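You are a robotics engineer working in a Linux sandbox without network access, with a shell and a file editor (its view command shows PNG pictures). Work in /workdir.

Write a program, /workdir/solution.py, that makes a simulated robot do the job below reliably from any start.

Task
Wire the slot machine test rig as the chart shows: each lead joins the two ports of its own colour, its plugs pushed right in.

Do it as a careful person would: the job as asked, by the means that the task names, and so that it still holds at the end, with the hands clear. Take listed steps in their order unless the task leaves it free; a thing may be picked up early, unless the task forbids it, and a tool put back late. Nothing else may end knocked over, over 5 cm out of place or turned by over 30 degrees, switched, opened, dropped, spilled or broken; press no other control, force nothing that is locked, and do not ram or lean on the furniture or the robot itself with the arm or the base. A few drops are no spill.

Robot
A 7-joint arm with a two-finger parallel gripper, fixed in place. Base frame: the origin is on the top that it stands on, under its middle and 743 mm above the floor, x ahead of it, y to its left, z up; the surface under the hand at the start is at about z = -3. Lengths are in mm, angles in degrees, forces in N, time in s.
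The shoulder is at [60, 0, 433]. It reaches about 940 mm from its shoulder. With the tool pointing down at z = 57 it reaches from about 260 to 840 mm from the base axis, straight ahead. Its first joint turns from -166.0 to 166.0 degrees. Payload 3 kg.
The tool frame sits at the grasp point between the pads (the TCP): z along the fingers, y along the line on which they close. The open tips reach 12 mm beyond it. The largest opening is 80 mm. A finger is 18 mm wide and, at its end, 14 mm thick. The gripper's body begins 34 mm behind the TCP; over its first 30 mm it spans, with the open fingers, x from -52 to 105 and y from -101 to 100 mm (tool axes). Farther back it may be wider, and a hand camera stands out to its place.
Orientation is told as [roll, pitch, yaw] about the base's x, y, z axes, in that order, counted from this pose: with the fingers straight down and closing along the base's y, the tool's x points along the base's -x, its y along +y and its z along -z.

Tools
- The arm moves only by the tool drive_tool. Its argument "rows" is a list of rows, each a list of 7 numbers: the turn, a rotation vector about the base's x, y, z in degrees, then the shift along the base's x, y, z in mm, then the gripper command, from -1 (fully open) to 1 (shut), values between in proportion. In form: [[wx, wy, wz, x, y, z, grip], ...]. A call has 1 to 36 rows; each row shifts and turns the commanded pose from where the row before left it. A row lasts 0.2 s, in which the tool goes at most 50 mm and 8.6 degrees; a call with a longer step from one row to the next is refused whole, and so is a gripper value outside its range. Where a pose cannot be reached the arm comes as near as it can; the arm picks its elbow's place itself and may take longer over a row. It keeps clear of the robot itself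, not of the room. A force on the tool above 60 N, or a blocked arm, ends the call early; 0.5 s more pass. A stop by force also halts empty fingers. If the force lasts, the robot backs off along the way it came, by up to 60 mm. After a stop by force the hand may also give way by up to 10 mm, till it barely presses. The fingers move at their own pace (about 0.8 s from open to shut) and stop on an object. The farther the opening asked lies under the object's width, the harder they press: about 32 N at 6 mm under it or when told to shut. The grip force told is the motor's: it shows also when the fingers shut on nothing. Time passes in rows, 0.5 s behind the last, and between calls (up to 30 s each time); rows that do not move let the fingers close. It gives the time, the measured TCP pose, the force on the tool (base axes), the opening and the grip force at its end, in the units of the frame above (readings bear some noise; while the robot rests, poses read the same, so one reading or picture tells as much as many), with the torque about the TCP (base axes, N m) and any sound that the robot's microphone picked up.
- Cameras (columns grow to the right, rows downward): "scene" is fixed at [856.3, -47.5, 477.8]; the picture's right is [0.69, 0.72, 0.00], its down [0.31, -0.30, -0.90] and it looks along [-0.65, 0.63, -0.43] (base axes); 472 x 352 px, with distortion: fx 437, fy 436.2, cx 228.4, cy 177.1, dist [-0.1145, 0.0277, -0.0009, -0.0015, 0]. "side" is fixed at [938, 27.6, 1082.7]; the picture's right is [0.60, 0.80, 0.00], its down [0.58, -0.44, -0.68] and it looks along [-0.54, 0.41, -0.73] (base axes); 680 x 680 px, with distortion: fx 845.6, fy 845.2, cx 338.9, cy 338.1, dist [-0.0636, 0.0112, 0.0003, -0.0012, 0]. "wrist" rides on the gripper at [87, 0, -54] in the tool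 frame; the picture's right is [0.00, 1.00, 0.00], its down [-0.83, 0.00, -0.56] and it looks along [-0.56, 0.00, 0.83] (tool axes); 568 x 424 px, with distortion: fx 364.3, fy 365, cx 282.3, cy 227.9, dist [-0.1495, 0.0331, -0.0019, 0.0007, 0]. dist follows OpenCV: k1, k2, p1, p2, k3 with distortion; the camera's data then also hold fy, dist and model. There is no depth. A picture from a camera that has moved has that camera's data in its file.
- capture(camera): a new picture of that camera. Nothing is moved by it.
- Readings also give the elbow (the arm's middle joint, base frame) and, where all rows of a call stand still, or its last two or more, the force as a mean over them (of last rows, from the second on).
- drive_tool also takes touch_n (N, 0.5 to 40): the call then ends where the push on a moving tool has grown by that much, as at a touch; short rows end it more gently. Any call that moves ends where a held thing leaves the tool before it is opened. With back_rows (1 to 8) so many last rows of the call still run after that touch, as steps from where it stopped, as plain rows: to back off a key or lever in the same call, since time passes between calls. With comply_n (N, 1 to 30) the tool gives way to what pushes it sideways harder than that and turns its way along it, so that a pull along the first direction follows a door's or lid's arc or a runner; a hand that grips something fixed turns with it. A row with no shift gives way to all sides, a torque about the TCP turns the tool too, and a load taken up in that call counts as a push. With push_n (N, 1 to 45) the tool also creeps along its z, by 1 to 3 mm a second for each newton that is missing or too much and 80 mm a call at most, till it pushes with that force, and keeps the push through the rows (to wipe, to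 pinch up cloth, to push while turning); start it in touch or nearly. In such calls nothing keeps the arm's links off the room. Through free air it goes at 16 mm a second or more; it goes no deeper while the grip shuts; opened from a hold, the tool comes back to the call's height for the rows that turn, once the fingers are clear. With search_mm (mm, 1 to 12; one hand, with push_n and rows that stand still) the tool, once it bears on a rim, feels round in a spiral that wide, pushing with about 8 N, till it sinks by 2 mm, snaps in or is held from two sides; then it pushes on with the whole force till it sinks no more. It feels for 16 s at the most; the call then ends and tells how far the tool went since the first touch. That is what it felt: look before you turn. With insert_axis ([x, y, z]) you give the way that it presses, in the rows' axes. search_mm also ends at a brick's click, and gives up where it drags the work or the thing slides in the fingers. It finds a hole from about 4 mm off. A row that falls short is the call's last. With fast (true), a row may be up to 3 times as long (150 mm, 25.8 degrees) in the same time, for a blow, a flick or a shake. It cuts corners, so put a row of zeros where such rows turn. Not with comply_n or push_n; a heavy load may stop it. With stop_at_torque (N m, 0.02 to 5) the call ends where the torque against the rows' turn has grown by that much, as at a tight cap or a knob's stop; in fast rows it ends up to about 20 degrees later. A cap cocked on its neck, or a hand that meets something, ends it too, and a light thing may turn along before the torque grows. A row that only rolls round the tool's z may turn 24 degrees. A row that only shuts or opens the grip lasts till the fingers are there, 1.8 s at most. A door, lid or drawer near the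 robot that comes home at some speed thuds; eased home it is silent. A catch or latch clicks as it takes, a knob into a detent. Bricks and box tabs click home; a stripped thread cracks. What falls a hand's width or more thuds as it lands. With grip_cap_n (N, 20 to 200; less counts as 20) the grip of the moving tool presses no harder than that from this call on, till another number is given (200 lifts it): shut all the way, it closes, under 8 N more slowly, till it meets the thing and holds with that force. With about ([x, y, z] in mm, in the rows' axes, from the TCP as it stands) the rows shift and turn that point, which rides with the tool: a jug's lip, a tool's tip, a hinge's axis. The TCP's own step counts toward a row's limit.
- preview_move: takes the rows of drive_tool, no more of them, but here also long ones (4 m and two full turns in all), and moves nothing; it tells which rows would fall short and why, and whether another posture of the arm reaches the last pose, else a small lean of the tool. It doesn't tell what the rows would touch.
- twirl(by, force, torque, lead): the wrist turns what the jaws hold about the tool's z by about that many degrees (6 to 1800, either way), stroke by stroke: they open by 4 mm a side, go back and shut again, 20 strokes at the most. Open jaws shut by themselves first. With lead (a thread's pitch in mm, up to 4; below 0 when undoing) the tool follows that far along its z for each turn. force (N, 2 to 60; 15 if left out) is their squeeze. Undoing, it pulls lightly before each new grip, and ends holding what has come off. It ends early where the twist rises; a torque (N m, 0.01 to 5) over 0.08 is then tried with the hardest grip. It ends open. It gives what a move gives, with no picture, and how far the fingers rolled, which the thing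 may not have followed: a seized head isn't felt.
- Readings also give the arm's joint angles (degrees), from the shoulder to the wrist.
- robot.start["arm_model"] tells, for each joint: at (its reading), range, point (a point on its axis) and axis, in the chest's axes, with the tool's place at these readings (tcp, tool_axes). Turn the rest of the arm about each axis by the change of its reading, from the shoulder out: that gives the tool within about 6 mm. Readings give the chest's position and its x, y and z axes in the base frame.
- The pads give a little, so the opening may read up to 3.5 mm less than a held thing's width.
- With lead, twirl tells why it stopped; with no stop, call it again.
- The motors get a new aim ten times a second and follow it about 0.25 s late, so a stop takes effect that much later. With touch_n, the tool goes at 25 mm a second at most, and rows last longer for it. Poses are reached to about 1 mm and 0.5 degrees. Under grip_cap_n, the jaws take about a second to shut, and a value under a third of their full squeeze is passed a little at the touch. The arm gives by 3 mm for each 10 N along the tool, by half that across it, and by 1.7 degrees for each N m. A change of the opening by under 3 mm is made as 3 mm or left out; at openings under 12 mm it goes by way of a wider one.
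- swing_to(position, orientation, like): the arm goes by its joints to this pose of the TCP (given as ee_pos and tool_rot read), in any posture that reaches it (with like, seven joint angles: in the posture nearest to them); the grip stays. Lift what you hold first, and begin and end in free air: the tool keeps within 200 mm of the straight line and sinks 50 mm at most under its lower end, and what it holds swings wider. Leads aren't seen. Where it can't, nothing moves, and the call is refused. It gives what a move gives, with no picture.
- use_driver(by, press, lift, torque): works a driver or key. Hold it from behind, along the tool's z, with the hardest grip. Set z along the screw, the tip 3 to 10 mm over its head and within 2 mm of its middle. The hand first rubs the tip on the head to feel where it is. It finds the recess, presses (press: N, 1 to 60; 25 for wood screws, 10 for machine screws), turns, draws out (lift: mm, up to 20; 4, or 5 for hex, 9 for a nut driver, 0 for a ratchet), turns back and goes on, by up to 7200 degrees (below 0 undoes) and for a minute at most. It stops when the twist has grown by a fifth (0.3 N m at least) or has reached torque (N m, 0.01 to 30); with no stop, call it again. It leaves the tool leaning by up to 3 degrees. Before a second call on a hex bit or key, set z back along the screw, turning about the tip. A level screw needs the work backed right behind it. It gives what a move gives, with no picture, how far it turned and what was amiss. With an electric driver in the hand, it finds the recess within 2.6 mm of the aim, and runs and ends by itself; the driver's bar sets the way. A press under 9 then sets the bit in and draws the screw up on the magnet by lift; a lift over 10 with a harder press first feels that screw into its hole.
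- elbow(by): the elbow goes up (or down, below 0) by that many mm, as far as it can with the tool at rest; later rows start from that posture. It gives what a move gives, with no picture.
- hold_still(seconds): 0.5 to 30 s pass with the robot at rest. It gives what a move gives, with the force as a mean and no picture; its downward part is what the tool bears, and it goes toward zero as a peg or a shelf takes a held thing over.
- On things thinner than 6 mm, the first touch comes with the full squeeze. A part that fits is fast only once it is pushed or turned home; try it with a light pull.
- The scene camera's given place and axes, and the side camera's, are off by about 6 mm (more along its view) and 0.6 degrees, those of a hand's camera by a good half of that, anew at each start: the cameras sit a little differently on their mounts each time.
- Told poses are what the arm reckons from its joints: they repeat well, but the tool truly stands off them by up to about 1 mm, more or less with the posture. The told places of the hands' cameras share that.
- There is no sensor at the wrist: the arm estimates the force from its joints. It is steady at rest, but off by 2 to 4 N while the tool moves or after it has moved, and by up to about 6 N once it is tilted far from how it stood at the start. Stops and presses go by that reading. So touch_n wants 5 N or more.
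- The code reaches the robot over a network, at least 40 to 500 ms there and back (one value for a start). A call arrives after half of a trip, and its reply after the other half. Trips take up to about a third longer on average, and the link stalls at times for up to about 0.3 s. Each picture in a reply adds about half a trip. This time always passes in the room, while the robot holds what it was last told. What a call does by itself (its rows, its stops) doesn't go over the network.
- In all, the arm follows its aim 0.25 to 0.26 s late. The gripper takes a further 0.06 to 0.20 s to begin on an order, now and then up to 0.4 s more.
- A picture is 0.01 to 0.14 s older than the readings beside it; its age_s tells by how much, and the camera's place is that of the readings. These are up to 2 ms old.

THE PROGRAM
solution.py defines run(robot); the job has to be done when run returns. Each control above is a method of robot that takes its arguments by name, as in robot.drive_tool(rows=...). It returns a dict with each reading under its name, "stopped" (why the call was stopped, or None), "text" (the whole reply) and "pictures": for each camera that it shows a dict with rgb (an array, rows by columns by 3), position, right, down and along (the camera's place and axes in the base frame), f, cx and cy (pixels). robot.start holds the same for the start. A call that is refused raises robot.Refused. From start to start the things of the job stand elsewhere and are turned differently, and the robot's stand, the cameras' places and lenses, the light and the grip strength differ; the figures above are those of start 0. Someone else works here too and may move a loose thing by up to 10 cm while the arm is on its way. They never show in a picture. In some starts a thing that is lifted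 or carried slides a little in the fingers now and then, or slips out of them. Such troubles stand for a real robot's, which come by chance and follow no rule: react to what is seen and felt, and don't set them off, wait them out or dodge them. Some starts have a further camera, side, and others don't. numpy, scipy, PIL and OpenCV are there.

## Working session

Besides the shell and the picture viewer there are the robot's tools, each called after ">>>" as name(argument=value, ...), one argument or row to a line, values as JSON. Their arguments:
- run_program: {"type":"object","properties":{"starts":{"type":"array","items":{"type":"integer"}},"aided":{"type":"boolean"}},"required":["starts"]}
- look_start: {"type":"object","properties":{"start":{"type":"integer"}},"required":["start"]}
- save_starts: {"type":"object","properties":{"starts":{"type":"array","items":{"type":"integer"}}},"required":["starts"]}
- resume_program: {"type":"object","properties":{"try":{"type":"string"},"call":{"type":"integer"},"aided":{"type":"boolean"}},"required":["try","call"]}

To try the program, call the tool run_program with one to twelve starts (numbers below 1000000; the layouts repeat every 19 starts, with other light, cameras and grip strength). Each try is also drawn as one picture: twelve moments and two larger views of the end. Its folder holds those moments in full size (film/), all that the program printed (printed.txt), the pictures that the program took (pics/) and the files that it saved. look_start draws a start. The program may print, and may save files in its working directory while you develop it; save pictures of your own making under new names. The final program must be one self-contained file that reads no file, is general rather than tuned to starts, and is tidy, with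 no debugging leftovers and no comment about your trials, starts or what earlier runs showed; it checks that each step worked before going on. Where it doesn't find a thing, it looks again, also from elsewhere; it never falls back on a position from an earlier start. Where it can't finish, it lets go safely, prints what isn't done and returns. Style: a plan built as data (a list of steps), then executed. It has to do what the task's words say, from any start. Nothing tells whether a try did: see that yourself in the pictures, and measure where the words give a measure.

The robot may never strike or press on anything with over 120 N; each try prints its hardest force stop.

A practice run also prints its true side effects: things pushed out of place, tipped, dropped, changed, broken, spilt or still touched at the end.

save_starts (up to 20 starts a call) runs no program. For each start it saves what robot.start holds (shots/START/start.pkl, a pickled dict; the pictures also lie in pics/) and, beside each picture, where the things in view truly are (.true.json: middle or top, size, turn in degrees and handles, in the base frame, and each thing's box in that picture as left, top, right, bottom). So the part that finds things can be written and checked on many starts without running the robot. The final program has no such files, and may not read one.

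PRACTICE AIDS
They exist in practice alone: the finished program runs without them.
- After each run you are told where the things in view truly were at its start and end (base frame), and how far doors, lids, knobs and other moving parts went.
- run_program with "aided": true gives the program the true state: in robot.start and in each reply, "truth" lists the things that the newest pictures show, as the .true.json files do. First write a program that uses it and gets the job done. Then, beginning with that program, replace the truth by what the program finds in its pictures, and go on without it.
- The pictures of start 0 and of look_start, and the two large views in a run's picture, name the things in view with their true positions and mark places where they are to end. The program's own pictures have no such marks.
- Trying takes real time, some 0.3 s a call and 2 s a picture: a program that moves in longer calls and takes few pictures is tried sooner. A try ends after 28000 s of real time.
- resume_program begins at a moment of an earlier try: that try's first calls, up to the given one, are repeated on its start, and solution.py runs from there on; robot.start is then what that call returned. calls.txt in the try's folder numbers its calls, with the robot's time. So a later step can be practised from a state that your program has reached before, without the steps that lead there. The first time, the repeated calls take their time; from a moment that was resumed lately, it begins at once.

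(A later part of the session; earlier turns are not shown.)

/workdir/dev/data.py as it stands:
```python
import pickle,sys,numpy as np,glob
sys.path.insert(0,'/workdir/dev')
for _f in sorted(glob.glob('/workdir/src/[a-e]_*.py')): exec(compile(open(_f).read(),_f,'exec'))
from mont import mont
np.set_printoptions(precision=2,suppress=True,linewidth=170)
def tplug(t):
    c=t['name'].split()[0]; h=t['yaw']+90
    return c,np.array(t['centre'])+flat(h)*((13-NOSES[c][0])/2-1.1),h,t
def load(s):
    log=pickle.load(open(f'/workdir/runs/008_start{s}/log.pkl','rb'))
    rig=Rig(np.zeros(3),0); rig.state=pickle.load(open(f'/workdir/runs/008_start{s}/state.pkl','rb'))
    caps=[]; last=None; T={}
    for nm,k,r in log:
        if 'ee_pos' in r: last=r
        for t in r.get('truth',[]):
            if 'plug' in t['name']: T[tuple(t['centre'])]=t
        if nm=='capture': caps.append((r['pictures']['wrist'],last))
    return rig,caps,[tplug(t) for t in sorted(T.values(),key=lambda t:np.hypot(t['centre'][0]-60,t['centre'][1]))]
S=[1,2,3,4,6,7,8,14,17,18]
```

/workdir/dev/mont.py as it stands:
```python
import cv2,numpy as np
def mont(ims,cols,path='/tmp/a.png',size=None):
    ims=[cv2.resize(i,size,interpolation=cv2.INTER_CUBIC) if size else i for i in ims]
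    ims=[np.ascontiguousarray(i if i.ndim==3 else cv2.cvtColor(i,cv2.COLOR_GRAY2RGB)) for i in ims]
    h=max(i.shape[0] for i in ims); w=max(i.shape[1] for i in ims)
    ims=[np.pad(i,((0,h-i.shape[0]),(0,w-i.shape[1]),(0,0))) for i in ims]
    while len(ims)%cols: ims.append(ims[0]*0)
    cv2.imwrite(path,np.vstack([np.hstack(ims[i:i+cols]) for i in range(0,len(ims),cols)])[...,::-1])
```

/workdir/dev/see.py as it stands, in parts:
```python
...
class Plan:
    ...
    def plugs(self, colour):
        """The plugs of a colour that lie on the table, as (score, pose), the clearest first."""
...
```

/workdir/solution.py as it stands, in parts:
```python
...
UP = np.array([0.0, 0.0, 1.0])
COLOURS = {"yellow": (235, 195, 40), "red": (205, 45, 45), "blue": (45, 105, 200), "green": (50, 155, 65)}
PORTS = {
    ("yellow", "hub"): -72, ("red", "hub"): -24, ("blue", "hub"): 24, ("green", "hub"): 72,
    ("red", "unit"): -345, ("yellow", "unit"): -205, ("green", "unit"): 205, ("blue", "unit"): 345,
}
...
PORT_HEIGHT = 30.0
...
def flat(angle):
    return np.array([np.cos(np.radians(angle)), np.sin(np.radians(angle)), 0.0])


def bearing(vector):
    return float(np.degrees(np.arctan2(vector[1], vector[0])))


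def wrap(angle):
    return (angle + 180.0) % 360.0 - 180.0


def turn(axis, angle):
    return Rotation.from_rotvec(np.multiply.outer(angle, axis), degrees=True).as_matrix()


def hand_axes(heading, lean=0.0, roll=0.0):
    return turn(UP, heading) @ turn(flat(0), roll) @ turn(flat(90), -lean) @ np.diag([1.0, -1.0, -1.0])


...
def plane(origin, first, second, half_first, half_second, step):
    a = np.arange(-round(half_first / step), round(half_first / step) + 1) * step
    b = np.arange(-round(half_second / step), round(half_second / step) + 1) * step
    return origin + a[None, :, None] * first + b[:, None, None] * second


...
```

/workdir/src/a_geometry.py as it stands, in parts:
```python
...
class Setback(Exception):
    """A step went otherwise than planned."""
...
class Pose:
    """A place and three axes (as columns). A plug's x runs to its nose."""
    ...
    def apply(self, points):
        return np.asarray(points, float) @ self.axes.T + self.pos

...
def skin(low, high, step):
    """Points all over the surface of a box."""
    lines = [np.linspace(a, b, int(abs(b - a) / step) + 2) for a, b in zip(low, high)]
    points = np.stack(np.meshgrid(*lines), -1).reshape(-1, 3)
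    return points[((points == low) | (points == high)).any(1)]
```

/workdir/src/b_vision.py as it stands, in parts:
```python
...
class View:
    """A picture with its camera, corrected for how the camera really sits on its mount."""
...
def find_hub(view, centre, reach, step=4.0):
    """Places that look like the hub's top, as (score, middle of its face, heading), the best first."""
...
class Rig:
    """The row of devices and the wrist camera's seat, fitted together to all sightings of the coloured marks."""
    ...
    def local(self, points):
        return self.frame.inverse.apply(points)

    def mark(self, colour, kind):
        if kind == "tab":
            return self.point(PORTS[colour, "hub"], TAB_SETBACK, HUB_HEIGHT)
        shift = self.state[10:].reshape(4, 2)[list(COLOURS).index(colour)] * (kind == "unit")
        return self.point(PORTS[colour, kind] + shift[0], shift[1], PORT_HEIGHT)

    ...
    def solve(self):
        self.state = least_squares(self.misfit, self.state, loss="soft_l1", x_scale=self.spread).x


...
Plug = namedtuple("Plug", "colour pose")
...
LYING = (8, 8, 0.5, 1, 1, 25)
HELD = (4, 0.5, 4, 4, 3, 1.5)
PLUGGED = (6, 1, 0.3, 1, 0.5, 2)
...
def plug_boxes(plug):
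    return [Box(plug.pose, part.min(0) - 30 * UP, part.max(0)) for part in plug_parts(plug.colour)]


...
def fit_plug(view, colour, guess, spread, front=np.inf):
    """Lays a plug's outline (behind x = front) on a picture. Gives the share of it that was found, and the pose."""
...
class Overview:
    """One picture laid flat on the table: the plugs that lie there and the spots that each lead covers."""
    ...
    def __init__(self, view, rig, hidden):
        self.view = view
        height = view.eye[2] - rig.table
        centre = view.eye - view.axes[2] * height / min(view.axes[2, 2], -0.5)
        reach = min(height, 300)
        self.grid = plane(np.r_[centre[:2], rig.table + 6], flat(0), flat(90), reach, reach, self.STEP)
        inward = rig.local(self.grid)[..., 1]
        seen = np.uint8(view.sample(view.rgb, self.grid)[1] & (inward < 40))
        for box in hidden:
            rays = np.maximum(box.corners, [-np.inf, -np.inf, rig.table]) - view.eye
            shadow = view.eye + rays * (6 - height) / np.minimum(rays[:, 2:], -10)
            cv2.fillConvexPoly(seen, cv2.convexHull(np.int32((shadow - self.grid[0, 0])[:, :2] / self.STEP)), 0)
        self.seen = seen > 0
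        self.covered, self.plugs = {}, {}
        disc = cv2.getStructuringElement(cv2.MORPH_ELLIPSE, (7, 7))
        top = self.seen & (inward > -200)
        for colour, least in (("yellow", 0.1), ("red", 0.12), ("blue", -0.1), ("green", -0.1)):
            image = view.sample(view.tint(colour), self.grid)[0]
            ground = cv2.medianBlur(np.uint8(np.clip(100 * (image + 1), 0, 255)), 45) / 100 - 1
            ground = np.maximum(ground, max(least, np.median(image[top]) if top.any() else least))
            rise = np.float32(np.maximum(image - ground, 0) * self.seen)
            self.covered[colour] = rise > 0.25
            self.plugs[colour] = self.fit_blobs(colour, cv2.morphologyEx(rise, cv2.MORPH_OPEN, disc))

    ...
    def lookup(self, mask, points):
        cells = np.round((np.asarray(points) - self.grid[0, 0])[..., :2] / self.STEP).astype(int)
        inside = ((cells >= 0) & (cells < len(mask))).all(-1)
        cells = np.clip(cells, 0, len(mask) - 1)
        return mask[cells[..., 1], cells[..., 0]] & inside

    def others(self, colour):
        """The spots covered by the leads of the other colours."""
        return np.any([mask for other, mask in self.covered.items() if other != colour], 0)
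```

View /tmp/a.png

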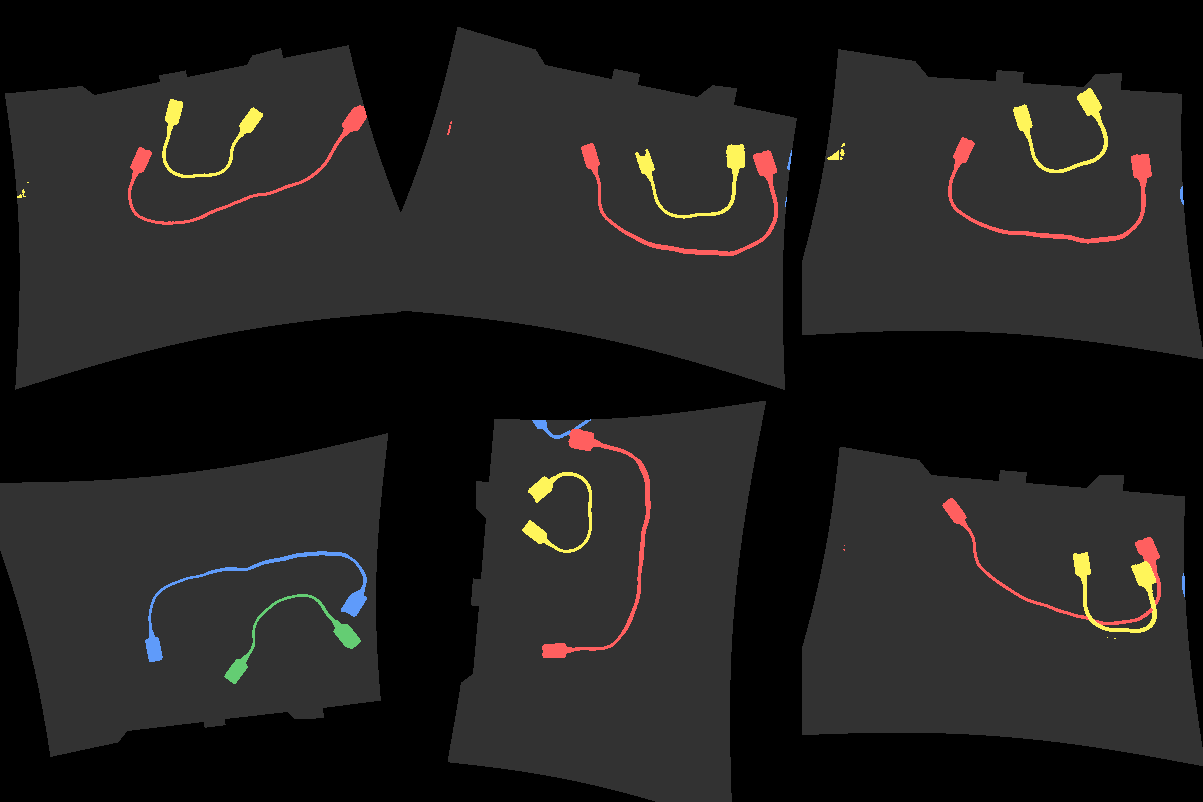

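```bash
cd /workdir && python3 - <<'E'
s=open('src/b_vision.py').read()
s=s.replace("rise = np.float32(np.maximum(image - ground, 0) * self.seen)","rise = np.float32(np.maximum(image - ground, 0) * (self.seen & (image > least + 0.25)))")
open('src/b_vision.py','w').write(s)
E
cat > src/c_arm.py <<'E'


# ---------------------------------------------------------------- the arm

CAMERA = np.array([87.0, 0.0, -54.0])
CAMERA_TILT = 34.0
GAPE = 29.0
PALM = np.concatenate([skin(low, high, 12) for low, high in (
    ((-21, -101, -60), (21, 101, -34)), ((-28, -101, -100), (28, 101, -60)), ((-52, -25, -83), (-27, 25, -47)),
    ((70, -18, -85), (110, 18, -47)), ((20, -18, -90), (70, 18, -62)))])
FINGER = np.concatenate([skin((-9, 0, -10), (9, 14, 12), 4), skin((-10, 0, -34), (10, 25, -12), 8)])


def fingers(width):
    finger = FINGER + [0, width / 2, 0]
    return np.r_[finger, finger * [1, -1, 1]]


def clearance(hand, boxes, width=GAPE):
    points = hand.apply(np.r_[PALM, fingers(width)])
    return min(box.distance(points).min() for box in boxes)


def viewpoint(target, axes, distance, angle=CAMERA_TILT):
    """The hand's pose that has a point at a distance from the camera and at an angle to the fingers."""
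    sight = np.array([-np.sin(np.radians(angle)), 0, np.cos(np.radians(angle))])
    return Pose(target - axes @ (CAMERA + distance * sight), axes)


class Arm:
    """Moves between poses of the tool, and tells which poses can be reached."""

    def __init__(self, robot):
        self.robot = robot
        self.reading = robot.start
        self.model = {key: np.array(value, float) for key, value in robot.start["arm_model"].items()}
        self.chest = np.array(robot.start["chest position"], float)
        self.shoulder = self.chest + self.model["point"][1]
        self.grip = -1.0
        self.sounds = []

    width = property(lambda self: self.reading["gripper_width"])

    @property
    def pose(self):
        spin = Rotation.from_euler("xyz", self.reading["tool_rot"], degrees=True).as_matrix()
        return Pose(self.reading["ee_pos"], spin @ hand_axes(180))

    def forward(self, joints):
        spin, shift = np.tile(np.eye(3), (len(joints), 1, 1)), np.tile(self.chest, (len(joints), 1))
        points, axes = [], []
        for point, axis, angle in zip(self.model["point"], self.model["axis"], (joints - self.model["at"]).T):
            points.append(spin @ point + shift)
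            axes.append(spin @ axis)
            spin = spin @ turn(axis / np.linalg.norm(axis), angle)
            shift = points[-1] - spin @ point
        return spin @ self.model["tcp"] + shift, spin @ self.model["tool_axes"].T, np.stack(points, 1), np.stack(axes, 1)

    def reachable(self, poses):
        """Which poses the arm takes with its elbow up and room left in every joint."""
        places, frames = np.array([pose.pos for pose in poses]), np.array([pose.axes for pose in poses])
        out = places - self.shoulder
        joints = np.tile([0.0, 35, 0, 115, 0, 35, 0], (len(poses), 1))
        joints[:, 0] = np.degrees(np.arctan2(out[:, 1], out[:, 0]))
        joints[:, 6] = wrap(joints[:, 0] - np.degrees(np.arctan2(frames[:, 1, 1], frames[:, 0, 1])) + 135) - 45
        for _ in range(25):
            tcp, tool, points, axes = self.forward(joints)
            twist = Rotation.from_matrix(frames @ tool.transpose(0, 2, 1)).as_rotvec()
            error = np.c_[places - tcp, 300 * twist, -20 * np.radians(joints[:, 2])]
            upright = np.broadcast_to(20 * np.eye(7)[:, 2:3], (len(poses), 7, 1))
            slopes = np.concatenate([np.cross(axes, tcp[:, None] - points), 300 * axes, upright], 2)
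            change = np.linalg.solve(slopes @ slopes.transpose(0, 2, 1) + 300 * np.eye(7), slopes @ error[..., None])
            joints += np.clip(np.degrees(change[..., 0]), -15, 15)
            joints[:, 3] = np.maximum(joints[:, 3], 30)
        room = np.minimum(joints - self.model["range"][:, 0], self.model["range"][:, 1] - joints)
        return (np.linalg.norm(error[:, :6], axis=1) < 1.0) & (room > [10, 2, 10, 2, 10, 4, 10]).all(1)

    def rows(self, poses, step, pace):
        """Rows through poses, turning the way that keeps the last joint in the middle of its range."""
        here, wrist, rows = self.pose, self.reading["joint angles"][6], []
        for there in poses:
            wrist += wrap(bearing(there.pos - self.shoulder) - bearing(here.pos - self.shoulder))
            yaw = wrap(bearing(there.axes[:, 1]) - bearing(here.axes[:, 1]))
            if abs(yaw) > 30:
                yaw = min((yaw - 360, yaw, yaw + 360), key=lambda yaw: abs(wrist - yaw - self.model["range"][6].mean()))
            tip = Rotation.from_matrix(turn(UP, -yaw) @ there.axes @ here.axes.T).as_rotvec(degrees=True)
            shift = there.pos - here.pos
            count = int(np.ceil(max(1, np.linalg.norm(shift) / step, (abs(yaw) + np.linalg.norm(tip)) / pace)))
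            spins = [Rotation.from_matrix(turn(UP, yaw * k / count) @ turn(tip, k / count)) for k in range(count + 1)]
            rows += [[*(b * a.inv()).as_rotvec(degrees=True).tolist(), *(shift / count).tolist(), self.grip]
                     for a, b in zip(spins, spins[1:])]
            here, wrist = there, wrist - yaw
        return rows

    def allows(self, *poses):
        """Whether the robot itself finds nothing against a way through these poses."""
        try:
            return "would fall short" not in self.robot.preview_move(rows=self.rows(poses, 200, 60)[:36])
        except self.robot.Refused:
            return False

    def drive(self, rows, **options):
        """Runs rows. Gives why they were stopped, or None."""
        for first in range(0, len(rows), 36):
            self.reading = self.robot.drive_tool(rows=rows[first:first + 36], **options)
            self.sounds.append(str(self.reading.get("heard", "")))
            if self.reading["stopped"]:
                return self.reading["stopped"]
        return None

    def move(self, *poses, step=40.0, pace=7.0, **options):
        return self.drive(self.rows(poses, step, pace), **options)

    def stay(self, count=1, **options):
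        return self.drive([[0, 0, 0, 0, 0, 0, self.grip]] * count, **options)

    def open(self, width):
        grip = 1 - width / 40.0
        if grip != self.grip:
            self.grip = grip
            self.stay()

    def picture(self, camera="wrist"):
        return self.robot.capture(camera=camera)["pictures"][camera]


# ---------------------------------------------------------------- grasps

class Grasp(namedtuple("Grasp", "lean roll flip along rise")):
    """A way to hold a plug by its sides.

    The hand leans back over the cable, rolls about the plug and, flipped, has its camera at the rear.
    The TCP lies `along` ahead of the body's middle, and the fingers end `rise` higher than they could.
    """

    @property
    def hold(self):
        """The hand's pose in the plug's axes."""
        lean, roll = np.radians([abs(self.lean), abs(self.roll)])
        reach = 12 * np.cos(lean) + 9 * np.sin(lean)
        tip = 14 * np.sin(roll) + max(0.0, 1.2 - abs(self.roll) / 12) + self.rise
        side = (BODY[1] / 2 + 0.4) * np.cos(roll) - reach * np.sin(roll) - BODY[1] / 2 - 0.4 * np.cos(roll) ** 9
        height = tip + BODY[1] / 2 * np.sin(roll) + reach * np.cos(roll) - BODY[2] / 2
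        axes = hand_axes(0, self.lean, self.roll) @ turn(UP, 180 * self.flip)
        return Pose([self.along, np.sign(self.roll) * side, height], axes)

    @property
    def firm(self):
        """Whether it keeps the plug level and bears the push into a port."""
        lean, roll = np.sin(np.radians([abs(self.lean), abs(self.roll)]))
        return -10 <= self.along <= 4 and 34 * roll + 9 * lean + self.rise < 12.5

    @property
    def cost(self):
        return (abs(self.lean - 22) / 12 + abs(self.roll) / 2.5 + 6 * self.flip
                + abs(self.along + 4) / 4 + 0.4 * self.rise + 8 * (self.along < -17))


GRASPS = sorted((Grasp(*values) for values in itertools.product(
    (-12, 0, 6, 14, 22, 30, 38), (0, 4, -4, 8, -8, 12, -12, 15, -15, 18, -18, 21, -21), (0, 1), (-4, -9, 2, 9, -14, -24), (0, 4.5))
    if Grasp(*values).hold.pos[2] < 17 and not (values[4] and abs(values[1]) > 8)), key=lambda grasp: grasp.cost)
E
cat > src/d_job.py <<'E'


# ---------------------------------------------------------------- the job

HOVER = 65.0
CARRY = 58.0
STANDOFF = 18.0


class Job:
    """What is known about the rig and the leads, and the steps that the plan is made of."""

    def __init__(self, robot):
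        self.robot, self.arm = robot, Arm(robot)
        self.rig = None
        self.measured = set()
        self.loose = {colour: [] for colour in COLOURS}
        self.filled = set()
        self.home = set()

    # ---- getting about

    def fixtures(self):
        return self.rig.boxes() + [box for port in self.filled for box in plug_boxes(Plug(port[0], self.rig.seat(port)))]

    def travel(self, *poses):
        """Goes through free air."""
        if self.arm.move(*poses) or np.linalg.norm(self.arm.pose.pos - poses[-1].pos) > 12:
            raise Setback("the hand did not get to where it was sent")

    def rise(self, height):
        """Lifts the hand gently until no part of it is lower than a height over the table."""
        lack = self.rig.table + height - self.arm.pose.apply(np.r_[PALM, fingers(self.arm.width)])[:, 2].min()
        if lack > 3:
            self.arm.move(self.arm.pose + lack * UP, step=5, touch_n=20)

    def look(self, poses):
        """Takes a picture from the first of these poses that is reachable and clear."""
        boxes = self.fixtures()
        for pose, reachable in zip(poses, self.arm.reachable(poses)):
            if reachable and clearance(pose, boxes) > 15 and self.arm.allows(pose):
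                self.travel(pose)
                return self.arm.picture()
        raise Setback("there is no place to look from")

    # ---- the rig

    def find_rig(self):
        """Finds the hub roughly in the fixed cameras, and goes to see it; failing that, looks all round."""
        arm = self.arm
        base = arm.shoulder * [1, 1, 0]
        spots = [hit[1] for hit in find_hub(View(self.robot.start["pictures"]["scene"]), base + [200, 0, 0], 700)[:2]]
        spots += [base + 520 * flat(angle) for angle in (0, -45, -90, 45, 90)]
        self.travel(Pose([*arm.pose.pos[:2], 380], arm.pose.axes))
        for spot in spots:
            azimuth = bearing(spot - base)
            radius = np.clip(np.linalg.norm(spot - base) - 110, 320, 600)
            self.travel(Pose(base + radius * flat(azimuth) + 380 * UP, hand_axes(azimuth + 180)))
            score, front, heading = find_hub(View(arm.picture()), spot, 350)[0]
            if score > 0.4 and self.confirm_rig(front, heading):
                return
        raise Setback("the rig was not found")

    def confirm_rig(self, front, heading):
        self.rig = Rig(front, heading)
        above = Pose(self.rig.point(0, -110, 340), hand_axes(heading, 20))
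        if not self.arm.reachable([above])[0]:
            return False
        self.travel(above)
        picture = self.look([viewpoint(self.rig.point(0, 20, 50), hand_axes(heading, lean), 300, 25) for lean in (40, 30, 20)])
        self.rig = Rig(*find_hub(View(picture), self.rig.point(0, 50, 0), 220, 2.0)[0][1:])
        if sum(self.rig.sight(picture, colour, "tab", (16, 12)) for colour in COLOURS) < 3:
            self.travel(above)
            return False
        self.rig.solve()
        return True

    def measure_hub(self, swing, lean, distance, angle):
        """Sights the hub's marks from one more side, which also shows how the camera sits."""
        axes = [hand_axes(self.rig.heading + swing * share, lean) for share in (1, 0.6, 0.3, 0)]
        picture = self.look([viewpoint(self.rig.point(0, 0, 45), a, distance, angle) for a in axes])
        for colour in COLOURS:
            self.rig.sight(picture, colour, "tab", (12, 8))
            if lean > 30 and self.rig.sight(picture, colour, "hub", (12, 8)):
                self.measured.add((colour, "hub"))
        self.rig.solve()

    def port_views(self, port, setback=0.0):
        side = np.sign(PORTS[port])
        target = self.rig.mark(*port) - setback * self.rig.inward
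        return [viewpoint(target, hand_axes(self.rig.heading - side * swing, lean), distance, 12)
                for swing in (0, 20, 40, 60) for lean in (55, 45) for distance in (200, 250)]

    def measure_port(self, port):
        """Finds a port's field and hole, looking again from elsewhere if need be."""
        views = self.port_views(port)
        for skip, reach in ((0, (14, 10)), (3, (25, 14)), (6, (40, 14)), (9, (40, 14))):
            if self.rig.sight(self.look(views[skip:]), *port, reach):
                self.rig.solve()
                self.measured.add(port)
                return
        raise Setback("the port was not found")

    # ---- the leads

    def overlook(self, spot, distance=300.0, slant=0.0):
        """Looks down on the table round a spot, and notes the plugs that lie there."""
        rig = self.rig
        far = -np.sign((spot - self.arm.shoulder) @ rig.along)
        poses = [viewpoint(spot, hand_axes(rig.heading + swing, lean + slant, far * roll), distance, lean)
                 for swing in (0, 25 * far) for roll in (0, 10, 20, 30) for lean in (30, 20, 40)]
        overview = Overview(View(self.look(poses), rig.mount), rig, self.fixtures()[1:])
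        for colour, fresh in overview.plugs.items():
            unseen = [plug for plug in self.loose[colour]
                      if not overview.lookup(overview.seen, plug.pose.apply(SIGNS * [35, 25, 0])).all()
                      and all(np.linalg.norm(plug.pose.pos - other.pose.pos) > 25 for other in fresh)]
            self.loose[colour] = (fresh + unseen)[:self.free_ends(colour)]
        return overview

    def free_ends(self, colour):
        return 2 - sum(port[0] == colour for port in self.filled)

    def scan(self, u):
        self.overlook(self.rig.point(u, -100, 0), 330)

    def choose_plug(self, port):
        """Of a lead's loose plugs, the one that lies toward a port."""
        colour, kind = port
        outward = np.sign(PORTS[colour, "unit"]) * (1 if kind == "unit" else -1)
        return max(self.loose[colour], key=lambda plug: outward * self.rig.local(plug.pose.pos)[0])

    def locate(self, port):
        """Gives the plug for a port as it lies now, with an overview of its surroundings."""
        colour = port[0]
        middle = (PORTS[colour, "hub"] + PORTS[colour, "unit"]) / 2
        places = [(PORTS[port], -100, 330, 0), (middle, -110, 380, 0), (PORTS[colour, "hub"], -130, 300, 15),
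                  (PORTS[colour, "unit"], -130, 300, 15), (middle, -170, 260, -10), (-middle, -110, 380, 0)]
        for u, n, distance, slant in places:
            if len(self.loose[colour]) < self.free_ends(colour):
                self.overlook(self.rig.point(u, n, 0), distance, slant)
            if len(self.loose[colour]) == self.free_ends(colour):
                break
        for _ in range(3):
            if not self.loose[colour]:
                break
            spot = self.choose_plug(port).pose.pos
            overview = self.overlook(spot, 250)
            if self.loose[colour]:
                plug = self.choose_plug(port)
                if any(plug is fresh for fresh in overview.plugs[colour]) and np.linalg.norm(plug.pose.pos - spot) < 70:
                    return plug, overview
        raise Setback("the plug was not found")

    # ---- choosing a grasp

    def grasps_at(self, plug, overview):
        """The grasps that take a plug where it is, the best first."""
        fixtures = self.fixtures()
        neighbours = [box for plugs in self.loose.values() for other in plugs
                      if 1 < np.linalg.norm(other.pose.pos - plug.pose.pos) < 120 for box in plug_boxes(other)]
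        cables = overview.others(plug.colour) if overview else None
        rated = []
        for grasp in self.reaching(GRASPS, plug.pose, (0, 0, HOVER)):
            hand = plug.pose @ grasp.hold
            if clearance(hand, fixtures) < 3.5 or (neighbours and clearance(hand, neighbours) < 1):
                continue
            if hand.apply(PALM)[:, 2].min() < self.rig.table + 12:
                continue
            cost = grasp.cost
            if overview:
                tips = hand.apply(np.r_[fingers(GAPE), fingers(BODY[1] + 2)])
                heights = tips[:, 2] - self.rig.table
                struck = overview.lookup(cables, tips)
                cost += 4 * struck[heights < 4.5].any() + 1.5 * struck[heights < 12].any()
                cost += 8 * overview.lookup(cables, plug.pose.apply(skin((grasp.along - 8, -6, 0), (grasp.along + 12, 6, 0), 2))).any()
            rated.append((cost, grasp))
        return [grasp for _, grasp in sorted(rated, key=lambda pair: pair[0])]

    def reaching(self, grasps, pose, offset):
        """The grasps with which the arm reaches a plug's pose, and that pose shifted along its own axes."""
        kinds = list({grasp[:3] for grasp in grasps})
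        if not kinds:
            return []
        holds = [Grasp(*kind, -4, 0).hold for kind in kinds]
        good = self.arm.reachable([pose @ (hold + shift) for shift in (0, np.array(offset)) for hold in holds])
        kinds = {kind for kind, ok in zip(kinds, good.reshape(2, -1).all(0)) if ok}
        return [grasp for grasp in grasps if grasp[:3] in kinds]

    def grasps_into(self, port, grasps):
        """Of some grasps, those that can push a plug into a port."""
        seat, fixtures = self.rig.seat(port), self.fixtures()
        grasps = self.reaching([grasp for grasp in grasps if grasp.firm], seat, (-STANDOFF - 12, 0, CARRY - PORT_HEIGHT))
        return [grasp for grasp in grasps if clearance(seat @ grasp.hold, fixtures) > 3]

    def way(self, start, goal):
        """The poses through which a plug is carried, up to the one over its goal."""
        poses = [Pose([*pose.pos[:2], self.rig.table + CARRY], pose.axes) for pose in (start, goal)]
        nearness = self.rig.local(start.pos)[1] + 55
        if nearness > 0:
            poses.insert(1, poses[0] + -nearness * self.rig.inward)
        return poses

    def first_allowed(self, plug, grasps, goal, *onward):
        for grasp in grasps[:25]:
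            poses = [plug.pose + HOVER * UP, plug.pose, *self.way(plug.pose, goal), goal, *onward]
            if self.arm.allows(*[pose @ grasp.hold for pose in poses]):
                return grasp
        return None

    def approach(self, port):
        """The pose of a plug whose nose stands just off a port."""
        return self.rig.seat(port) + -(NOSES[port[0]][0] + STANDOFF) * self.rig.inward

    def clear_spots(self, plug, port, overview):
        """Poses on the table from which a plug is easy to take to its port, the best first."""
        rig = self.rig
        taken = overview.others(plug.colour) | ~overview.seen
        mates = [other.pose.pos for other in self.loose[plug.colour] if other is not plug]
        anchors = [rig.seat(other).pos for other in self.filled if other[0] == plug.colour]
        patch = plane(np.zeros(3), flat(0), flat(90), 36, 34, 3)
        here, rated = rig.local(plug.pose.pos), []
        for u, n in itertools.product(here[0] + np.arange(-120, 121, 15), range(-165, -65, 15)):
            pose = Pose(rig.point(u, n, BODY[2] / 2), turn(UP, rig.heading))
            taut = any(np.linalg.norm(pose.pos - anchor) > max(np.linalg.norm(plug.pose.pos - anchor), np.linalg.norm(
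                rig.seat(port).pos - anchor)) + 10 for anchor in anchors)
            if not taut and all(np.linalg.norm(pose.pos - mate) > 60 for mate in mates):
                crowd = overview.lookup(taken, pose.apply(patch)).mean()
                rated.append((1500 * crowd + np.linalg.norm(pose.pos - plug.pose.pos) / 2 + abs(u - PORTS[port]) / 4 + abs(n + 105) / 3, pose))
        return [pose for _, pose in sorted(rated, key=lambda pair: pair[0])]

    def plan_shift(self, plug, port, overview, grasps):
        """A grasp and a clear spot to lay a plug on, from where it can go to its port."""
        fixtures, entering = self.fixtures(), self.grasps_into(port, GRASPS)
        for spot in self.clear_spots(plug, port, overview)[:12]:
            if self.reaching(entering, spot, (0, 0, HOVER)):
                fitting = [grasp for grasp in self.reaching(grasps, spot, (0, 0, HOVER))[:60] if clearance(spot @ grasp.hold, fixtures) > 6]
                grasp = self.first_allowed(plug, fitting[:6], spot)
                if grasp:
                    return grasp, spot
        raise Setback("the plug cannot be taken where it lies")

    # ---- handling a plug

    def see_plug(self, colour, guess, spread, front=np.inf):
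        return fit_plug(View(self.arm.picture(), self.rig.mount), colour, guess, spread, front)

    def pick(self, plug, grasp):
        """Takes a plug, after a last look from close by. Gives the hand's pose in the plug's axes."""
        arm, hold = self.arm, grasp.hold
        arm.open(GAPE)
        self.travel(plug.pose @ hold + HOVER * UP)
        score, pose = self.see_plug(plug.colour, plug.pose, LYING)
        if score < 0.45 or np.linalg.norm(pose.pos - plug.pose.pos) > 7:
            raise Setback("the plug has moved")
        pose = Pose([*pose.pos[:2], plug.pose.pos[2]], turn(UP, pose.heading))
        hand = pose @ hold
        spare = (GAPE - BODY[1]) / 2 * np.sin(np.radians(abs(grasp.roll))) * UP
        if arm.move(hand + 25 * UP, hand + spare, step=5, touch_n=10) and arm.pose.pos[2] > hand.pos[2] + 3:
            raise Setback("something is in the fingers' way")
        arm.move(hand + spare, step=5, touch_n=10)
        if grasp.roll:
            arm.grip = 1 - (BODY[1] + 4) / 40
            arm.move(hand + 0.4 * spare)
        arm.grip = 1.0
        arm.move(hand)
        arm.stay()
        if not (4 if grasp.along < -17 else 16.5) < arm.width < 21:
            raise Setback("the fingers did not close on the plug alone")
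        found = pose.inverse.apply(arm.pose.pos)
        return Pose([found[0], hold.pos[1], found[2]], hold.axes)

    def carry(self, hold, *poses):
        """Takes the held plug through poses, and stops where its lead catches."""
        width = self.arm.width
        if self.arm.move(*[pose @ hold for pose in poses], step=5, pace=4, touch_n=14) or self.arm.width < width - 3:
            raise Setback("the plug caught on something or slipped out")

    def lay(self, hold, spot):
        self.carry(hold, *self.way(self.arm.pose @ hold.inverse, spot), spot + 12 * UP)
        self.arm.move(spot @ hold + 1.0 * UP, step=3, touch_n=7)
        self.let_go()

    def let_go(self):
        self.arm.open(GAPE)
        self.rise(HOVER)

    def in_hand(self, colour, hold):
        """The held plug's pose in the hand's axes, as the camera sees it."""
        score, pose = self.see_plug(colour, self.arm.pose @ hold.inverse, HELD)
        return score, self.arm.pose.inverse @ pose

    def depth(self, port, hold):
        """How far the held plug's nose is in its port."""
        return NOSES[port[0]][0] + self.rig.seat(port).inverse.apply((self.arm.pose @ hold.inverse).pos)[0]

    def insert(self, port, hold):
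        """Leads the held plug's nose into a port, feeling for the hole if it meets the rim."""
        arm, inward, nose = self.arm, self.rig.inward, NOSES[port[0]][0]
        seated = self.rig.seat(port) @ hold
        arm.sounds.clear()
        arm.move(seated + -(nose + 4) * inward, step=4, touch_n=12)
        arm.move(seated + 5 * inward, step=2, touch_n=15)
        if self.depth(port, hold) < 3:
            arm.move(arm.pose + -2 * inward)
            arm.stay(2, push_n=20, search_mm=5, insert_axis=inward.tolist())
        return self.depth(port, hold) >= 3

    def press(self, port, hold):
        """Pushes the held plug right in."""
        arm = self.arm
        lack = NOSES[port[0]][0] - self.depth(port, hold)
        snapped = any("snap" in sound for sound in arm.sounds)
        arm.move(arm.pose + (max(lack, 0) + 11) * self.rig.inward, step=1.5, touch_n=20 if snapped else 40)
        self.filled.add(port)
        self.let_go()

    def inspect(self, port):
        """Looks at a port. Gives how far its plug stands out of it, or None if it has none."""
        seat = self.rig.seat(port)
        views = self.port_views(port, 20)
        for skip in (0, 3):
            view = View(self.look(views[skip:]), self.rig.mount)
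            score, pose = max((fit_plug(view, port[0], seat + -out * self.rig.inward, PLUGGED, 6) for out in (0, 7)), key=lambda fit: fit[0])
            offset = seat.inverse.apply(pose.pos)
            if score > 0.5 and abs(offset[1]) < 3 and -offset[0] < NOSES[port[0]][0] + 1:
                return -offset[0]
        return None

    # ---- steps

    def bring(self, port, straighten):
        """Takes a loose plug to its port and pushes it in, or first to a clear spot. Tells whether it went to the port."""
        colour = port[0]
        plug, overview = self.locate(port)
        grasps = self.grasps_at(plug, overview)
        tangled = overview.lookup(overview.others(colour), plug.pose.apply(skin((-29, -11, 0), (24, 11, 0), 2).reshape(-1, 3))).sum() > 2
        grasp = None
        if not (straighten and tangled):
            grasp = self.first_allowed(plug, self.grasps_into(port, grasps), self.approach(port), self.rig.seat(port))
        if grasp is None:
            grasp, spot = self.plan_shift(plug, port, overview, grasps)
            self.lay(self.pick(plug, grasp), spot)
            self.loose[colour] = [Plug(colour, spot) if other is plug else other for other in self.loose[colour]]
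            return False
        hold = self.pick(plug, grasp)
        before = self.in_hand(colour, hold)
        self.carry(hold, *self.way(plug.pose, self.approach(port)), self.approach(port))
        after = self.in_hand(colour, hold)
        if not self.insert(port, hold):
            raise Setback("the plug did not find its hole")
        self.loose[colour] = [other for other in self.loose[colour] if other is not plug]
        self.press(port, hold)
        return True

    def recover(self):
        """Lays down whatever is held, away from the faces, and lifts the hand."""
        arm = self.arm
        if arm.grip == 1 and arm.width > 3:
            nearness = self.rig.local(arm.pose.pos)[1] + 100
            arm.move(arm.pose + -max(nearness, 0) * self.rig.inward, step=5, touch_n=20)
            lowest = arm.pose.apply(fingers(arm.width))[:, 2].min() - self.rig.table
            arm.move(arm.pose + (2 - lowest) * UP, step=4, touch_n=8)
        self.let_go()

    def connect(self, port):
        """Sees to it that a port has its plug, right in."""
        straighten = True
        for _ in range(6):
            try:
                if port in self.filled:
                    gap = self.inspect(port)
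                    if gap is not None and gap < 1.5:
                        self.home.add(port)
                        return
                    self.home.discard(port)
                    if gap is not None:
                        return
                    self.filled.discard(port)
                straighten = self.bring(port, straighten)
            except Setback:
                self.recover()

    def withdraw(self):
        self.let_go()
        self.rise(150)


def run(robot):
    job = Job(robot)
    job.find_rig()
    for view in ((0, 55, 220, 25), (-35, 45, 220, 22), (0, 5, 200, 20), (50, 45, 220, 22)):
        job.measure_hub(*view)
    for colour in ("yellow", "red", "green", "blue"):
        job.measure_port((colour, "unit"))
    for u in (250, 0, -250):
        job.scan(u)
    for colour in ("yellow", "green", "red", "blue"):
        for kind in ("hub", "unit"):
            job.connect((colour, kind))
    job.withdraw()
    print("home", len(job.home))
E
cat > dev/trace.py <<'E'


import pickle as _pk, time as _time, traceback as _tb
_say = open("say.txt", "w"); _depth = [0]; _J = [None]
def _fmt(x):
    j = _J[0]
    if isinstance(x, Pose):
        if j is not None and j.rig is not None and np.linalg.norm(x.pos) > 100:
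            l = j.rig.frame.inverse @ x
            return "P(%.1f %.1f %.1f h%.0f)" % (*l.pos, wrap(l.heading - 90))
        return "p(%.1f %.1f %.1f)" % tuple(x.pos)
    if isinstance(x, Grasp): return "G" + str(tuple(x))
    if isinstance(x, Plug): return x.colour + _fmt(x.pose)
    if isinstance(x, (list, tuple)):
        return "[" + " ".join(_fmt(y) for y in x[:4]) + (" ..%d" % len(x) if len(x) > 4 else "") + "]"
    if isinstance(x, (float, np.floating)): return "%.2f" % x
    if isinstance(x, np.ndarray): return str(x.round(1)) if x.size < 8 else "arr"
    if isinstance(x, (Overview, View, dict)): return type(x).__name__
    return str(x)
def _note(*a): print("  " * _depth[0] + " ".join(map(str, a)), file=_say, flush=True)
class _Rec:
    def __init__(s, robot):
        s._r = robot; s.start = robot.start; s.Refused = robot.Refused; s.log = [("start", {}, robot.start)]; s.prev = 0
    def __getattr__(s, name):
        f = getattr(s._r, name)
        def call(**kw):
            r = f(**kw); s.log.append((name, kw, r)); j = _J[0]; n = len(s.log) - 1
            if name == "drive_tool":
                odd = {k: v for k, v in r.items() if k.startswith(("out of", "heard", "the tool went", "the fore", "the upper", "the hand"))}
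                if j.rig is not None and (len(kw) > 1 or r["stopped"] or odd):
                    f_ = np.array(r["wrist_force"]) @ j.rig.frame.axes
                    _note("#%d t%.0f" % (n, r["clock"]), j.rig.local(r["ee_pos"]).round(1), "F", f_.round(0), "w", r["gripper_width"], {k: v for k, v in kw.items() if k not in ("rows", "insert_axis")}, (r["stopped"] or "")[8:75], odd or "")
            if name == "preview_move" and "would fall short" in r: _note("#%d preview" % n, r["would fall short"][:90])
            if name == "capture": s.lastpic = n
            return r
        return call
def _wrap(cls, name):
    f = getattr(cls, name, None)
    if f is None: return
    def g(self, *a, **k):
        if cls is Job: _J[0] = self
        quiet = name in ("see_plug", "in_hand", "first_allowed", "grasps_at", "inspect", "overlook", "plan_shift", "locate")
        if not quiet: _note(name, *map(_fmt, a))
        _depth[0] += 1
        try: r = f(self, *a, **k)
        except Exception as e:
            _note("!!", name, repr(e)); raise
        finally: _depth[0] -= 1
        if name == "see_plug":
            d = a[1].inverse @ r[1]
            _note("see #%d" % self.robot.lastpic, "%.2f" % r[0], d.pos.round(1), Rotation.from_matrix(d.axes).as_rotvec(degrees=True).round(1))
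        elif name == "overlook": _note("overlook #%d" % self.robot.lastpic, *[_fmt(p) for v in r.plugs.values() for p in v])
        elif name in ("in_hand", "locate"): pass
        elif name == "inspect": _note("inspect #%d" % self.robot.lastpic, _fmt(r))
        elif quiet or r is not None: _note("=", name, _fmt(r))
        return r
    setattr(cls, name, g)
for _n in "find_rig measure_port overlook locate grasps_at first_allowed plan_shift see_plug pick lay in_hand insert press inspect bring recover connect withdraw repress".split(): _wrap(Job, _n)
_run = run
def run(robot):
    r = _Rec(robot); t0 = _time.process_time()
    try: _run(r)
    except Exception: _note(_tb.format_exc()); print("CRASH", _tb.format_exc()[-300:])
    finally:
        _note("cpu %.0f" % (_time.process_time() - t0))
        _pk.dump((r.log, _J[0].rig.state if _J[0] and _J[0].rig else None), open("log.pkl", "wb"))
E
cat > build.sh <<'E'
#!/bin/sh
cd /workdir && cat src/[a-e]_*.py > final.py && if [ "$1" = final ]; then cp final.py solution.py; else cat final.py dev/trace.py > solution.py; fi && python3 -m py_compile solution.py
E
chmod +x build.sh; ./build.sh; cat > /tmp/v.py <<'E'
import sys; sys.path.insert(0,'/workdir/dev')
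from data import *
print(len(GRASPS))
for g in (Grasp(30,0,0,-3,0),Grasp(0,-18,0,-7,0),Grasp(0,18,1,-7,0),Grasp(14,-8,0,-7,0),Grasp(0,-4,0,-7,0)):
    f=g.hold.apply(fingers(19.6)); print(g,g.hold.pos,f[:,2].min()+7,g.firm)
s,co=np.sin(np.radians(18)),np.cos(np.radians(18)); ax=hand_axes(0,0,-18); side=flat(-90); cvec=side*co+UP*s; tip=-7*flat(0)-9.5*side; tip[2]=14*s-7; print(tip+10*cvec-12*ax[:,2])
E
python3 /tmp/v.py; df -h /workdir | tail -1
```

```text
1512
Grasp(lean=30, roll=0, flip=0, along=-3, rise=0) [-3.    0.    9.09] 1.1999999999999993 True
Grasp(lean=0, roll=-18, flip=0, along=-7, rise=0) [-7.    4.05 11.67] -0.0927050983124893 True
Grasp(lean=0, roll=18, flip=1, along=-7, rise=0) [-7.   -4.05 11.67] -0.0927050983124893 True
Grasp(lean=14, roll=-8, flip=0, along=-7, rise=0) [-7.    1.99 10.49] 0.4915814030453163 True
Grasp(lean=0, roll=-4, flip=0, along=-7, rise=0) [-7.    0.85  7.48] 0.8457397245434262 True
[-7.    3.7  11.83]
/dev/vda        252G  2.0G   80G   3% /
```

```bash
cd /workdir && python3 - <<'E'
s=open('src/c_arm.py').read()
a=s.index("        side = (BODY[1] / 2 + 0.4)"); b=s.index("        axes = hand_axes(0, self.lean")
s=s[:a]+'''        half = BODY[1] / 2 + 1.5 * np.sin(roll)
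        side = half * np.cos(roll) - reach * np.sin(roll) - BODY[1] / 2
        height = tip + half * np.sin(roll) + reach * np.cos(roll) - BODY[2] / 2
'''+s[b:]
open('src/c_arm.py','w').write(s)
E
./build.sh
```

```text
(no output)
```

>>> run_program(
  starts=[9],
  aided=true,
)

```text
start 9: the program ran to its end; ended at 707 s after 381 calls; force stops 0; side effects: none; picture: runs/009_start9/film.png
truly, at the start (base frame, mm): red lead middle [190.0, -470.0, -1.0]; red plug middle [348.0, -461.0, 6.0], turned -15.0 degrees; red plug middle [91.0, -299.0, 6.0], turned -7.0 degrees; yellow lead middle [209.0, -426.0, 1.0]; yellow plug middle [278.0, -406.0, 6.0], turned -24.0 degrees; yellow plug middle [221.0, -334.0, 6.0], turned -40.0 degrees; green lead middle [544.0, -493.0, 1.0]; green plug middle [509.0, -429.0, 6.0], turned -2.0 degrees; green plug middle [623.0, -434.0, 6.0], turned -62.0 degrees; blue lead middle [538.0, -529.0, 1.0]; blue plug middle [387.0, -398.0, 6.0], turned 18.0 degrees; blue plug middle [720.0, -488.0, 6.0], turned -27.0 degrees
truly, at the end (base frame, mm): red lead middle [213.0, -372.0, 12.0]; red plug middle [390.0, -320.0, 29.0], turned -12.0 degrees; red plug middle [75.0, -258.0, 29.0], turned -12.0 degrees; yellow lead middle [264.0, -363.0, 24.0]; yellow plug middle [342.0, -314.0, 29.0], turned -12.0 degrees; yellow plug middle [213.0, -283.0, 29.0], turned -11.0 degrees; green lead middle [531.0, -416.0, 20.0]; green plug middle [485.0, -337.0, 28.0], turned -9.0 degrees; green plug middle [613.0, -369.0, 31.0], turned -14.0 degrees; blue lead middle [580.0, -521.0, 1.0]; blue plug middle [426.0, -407.0, 6.0], turned 10.0 degrees; blue plug middle [761.0, -471.0, 6.0], turned -21.0 degrees
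truly, parts that move: white pizza box inner wall turns from 90 (shut) to 0 (open) degrees: 0 at the start, 0 to 0 on the way, 0 at the end
home 4
```

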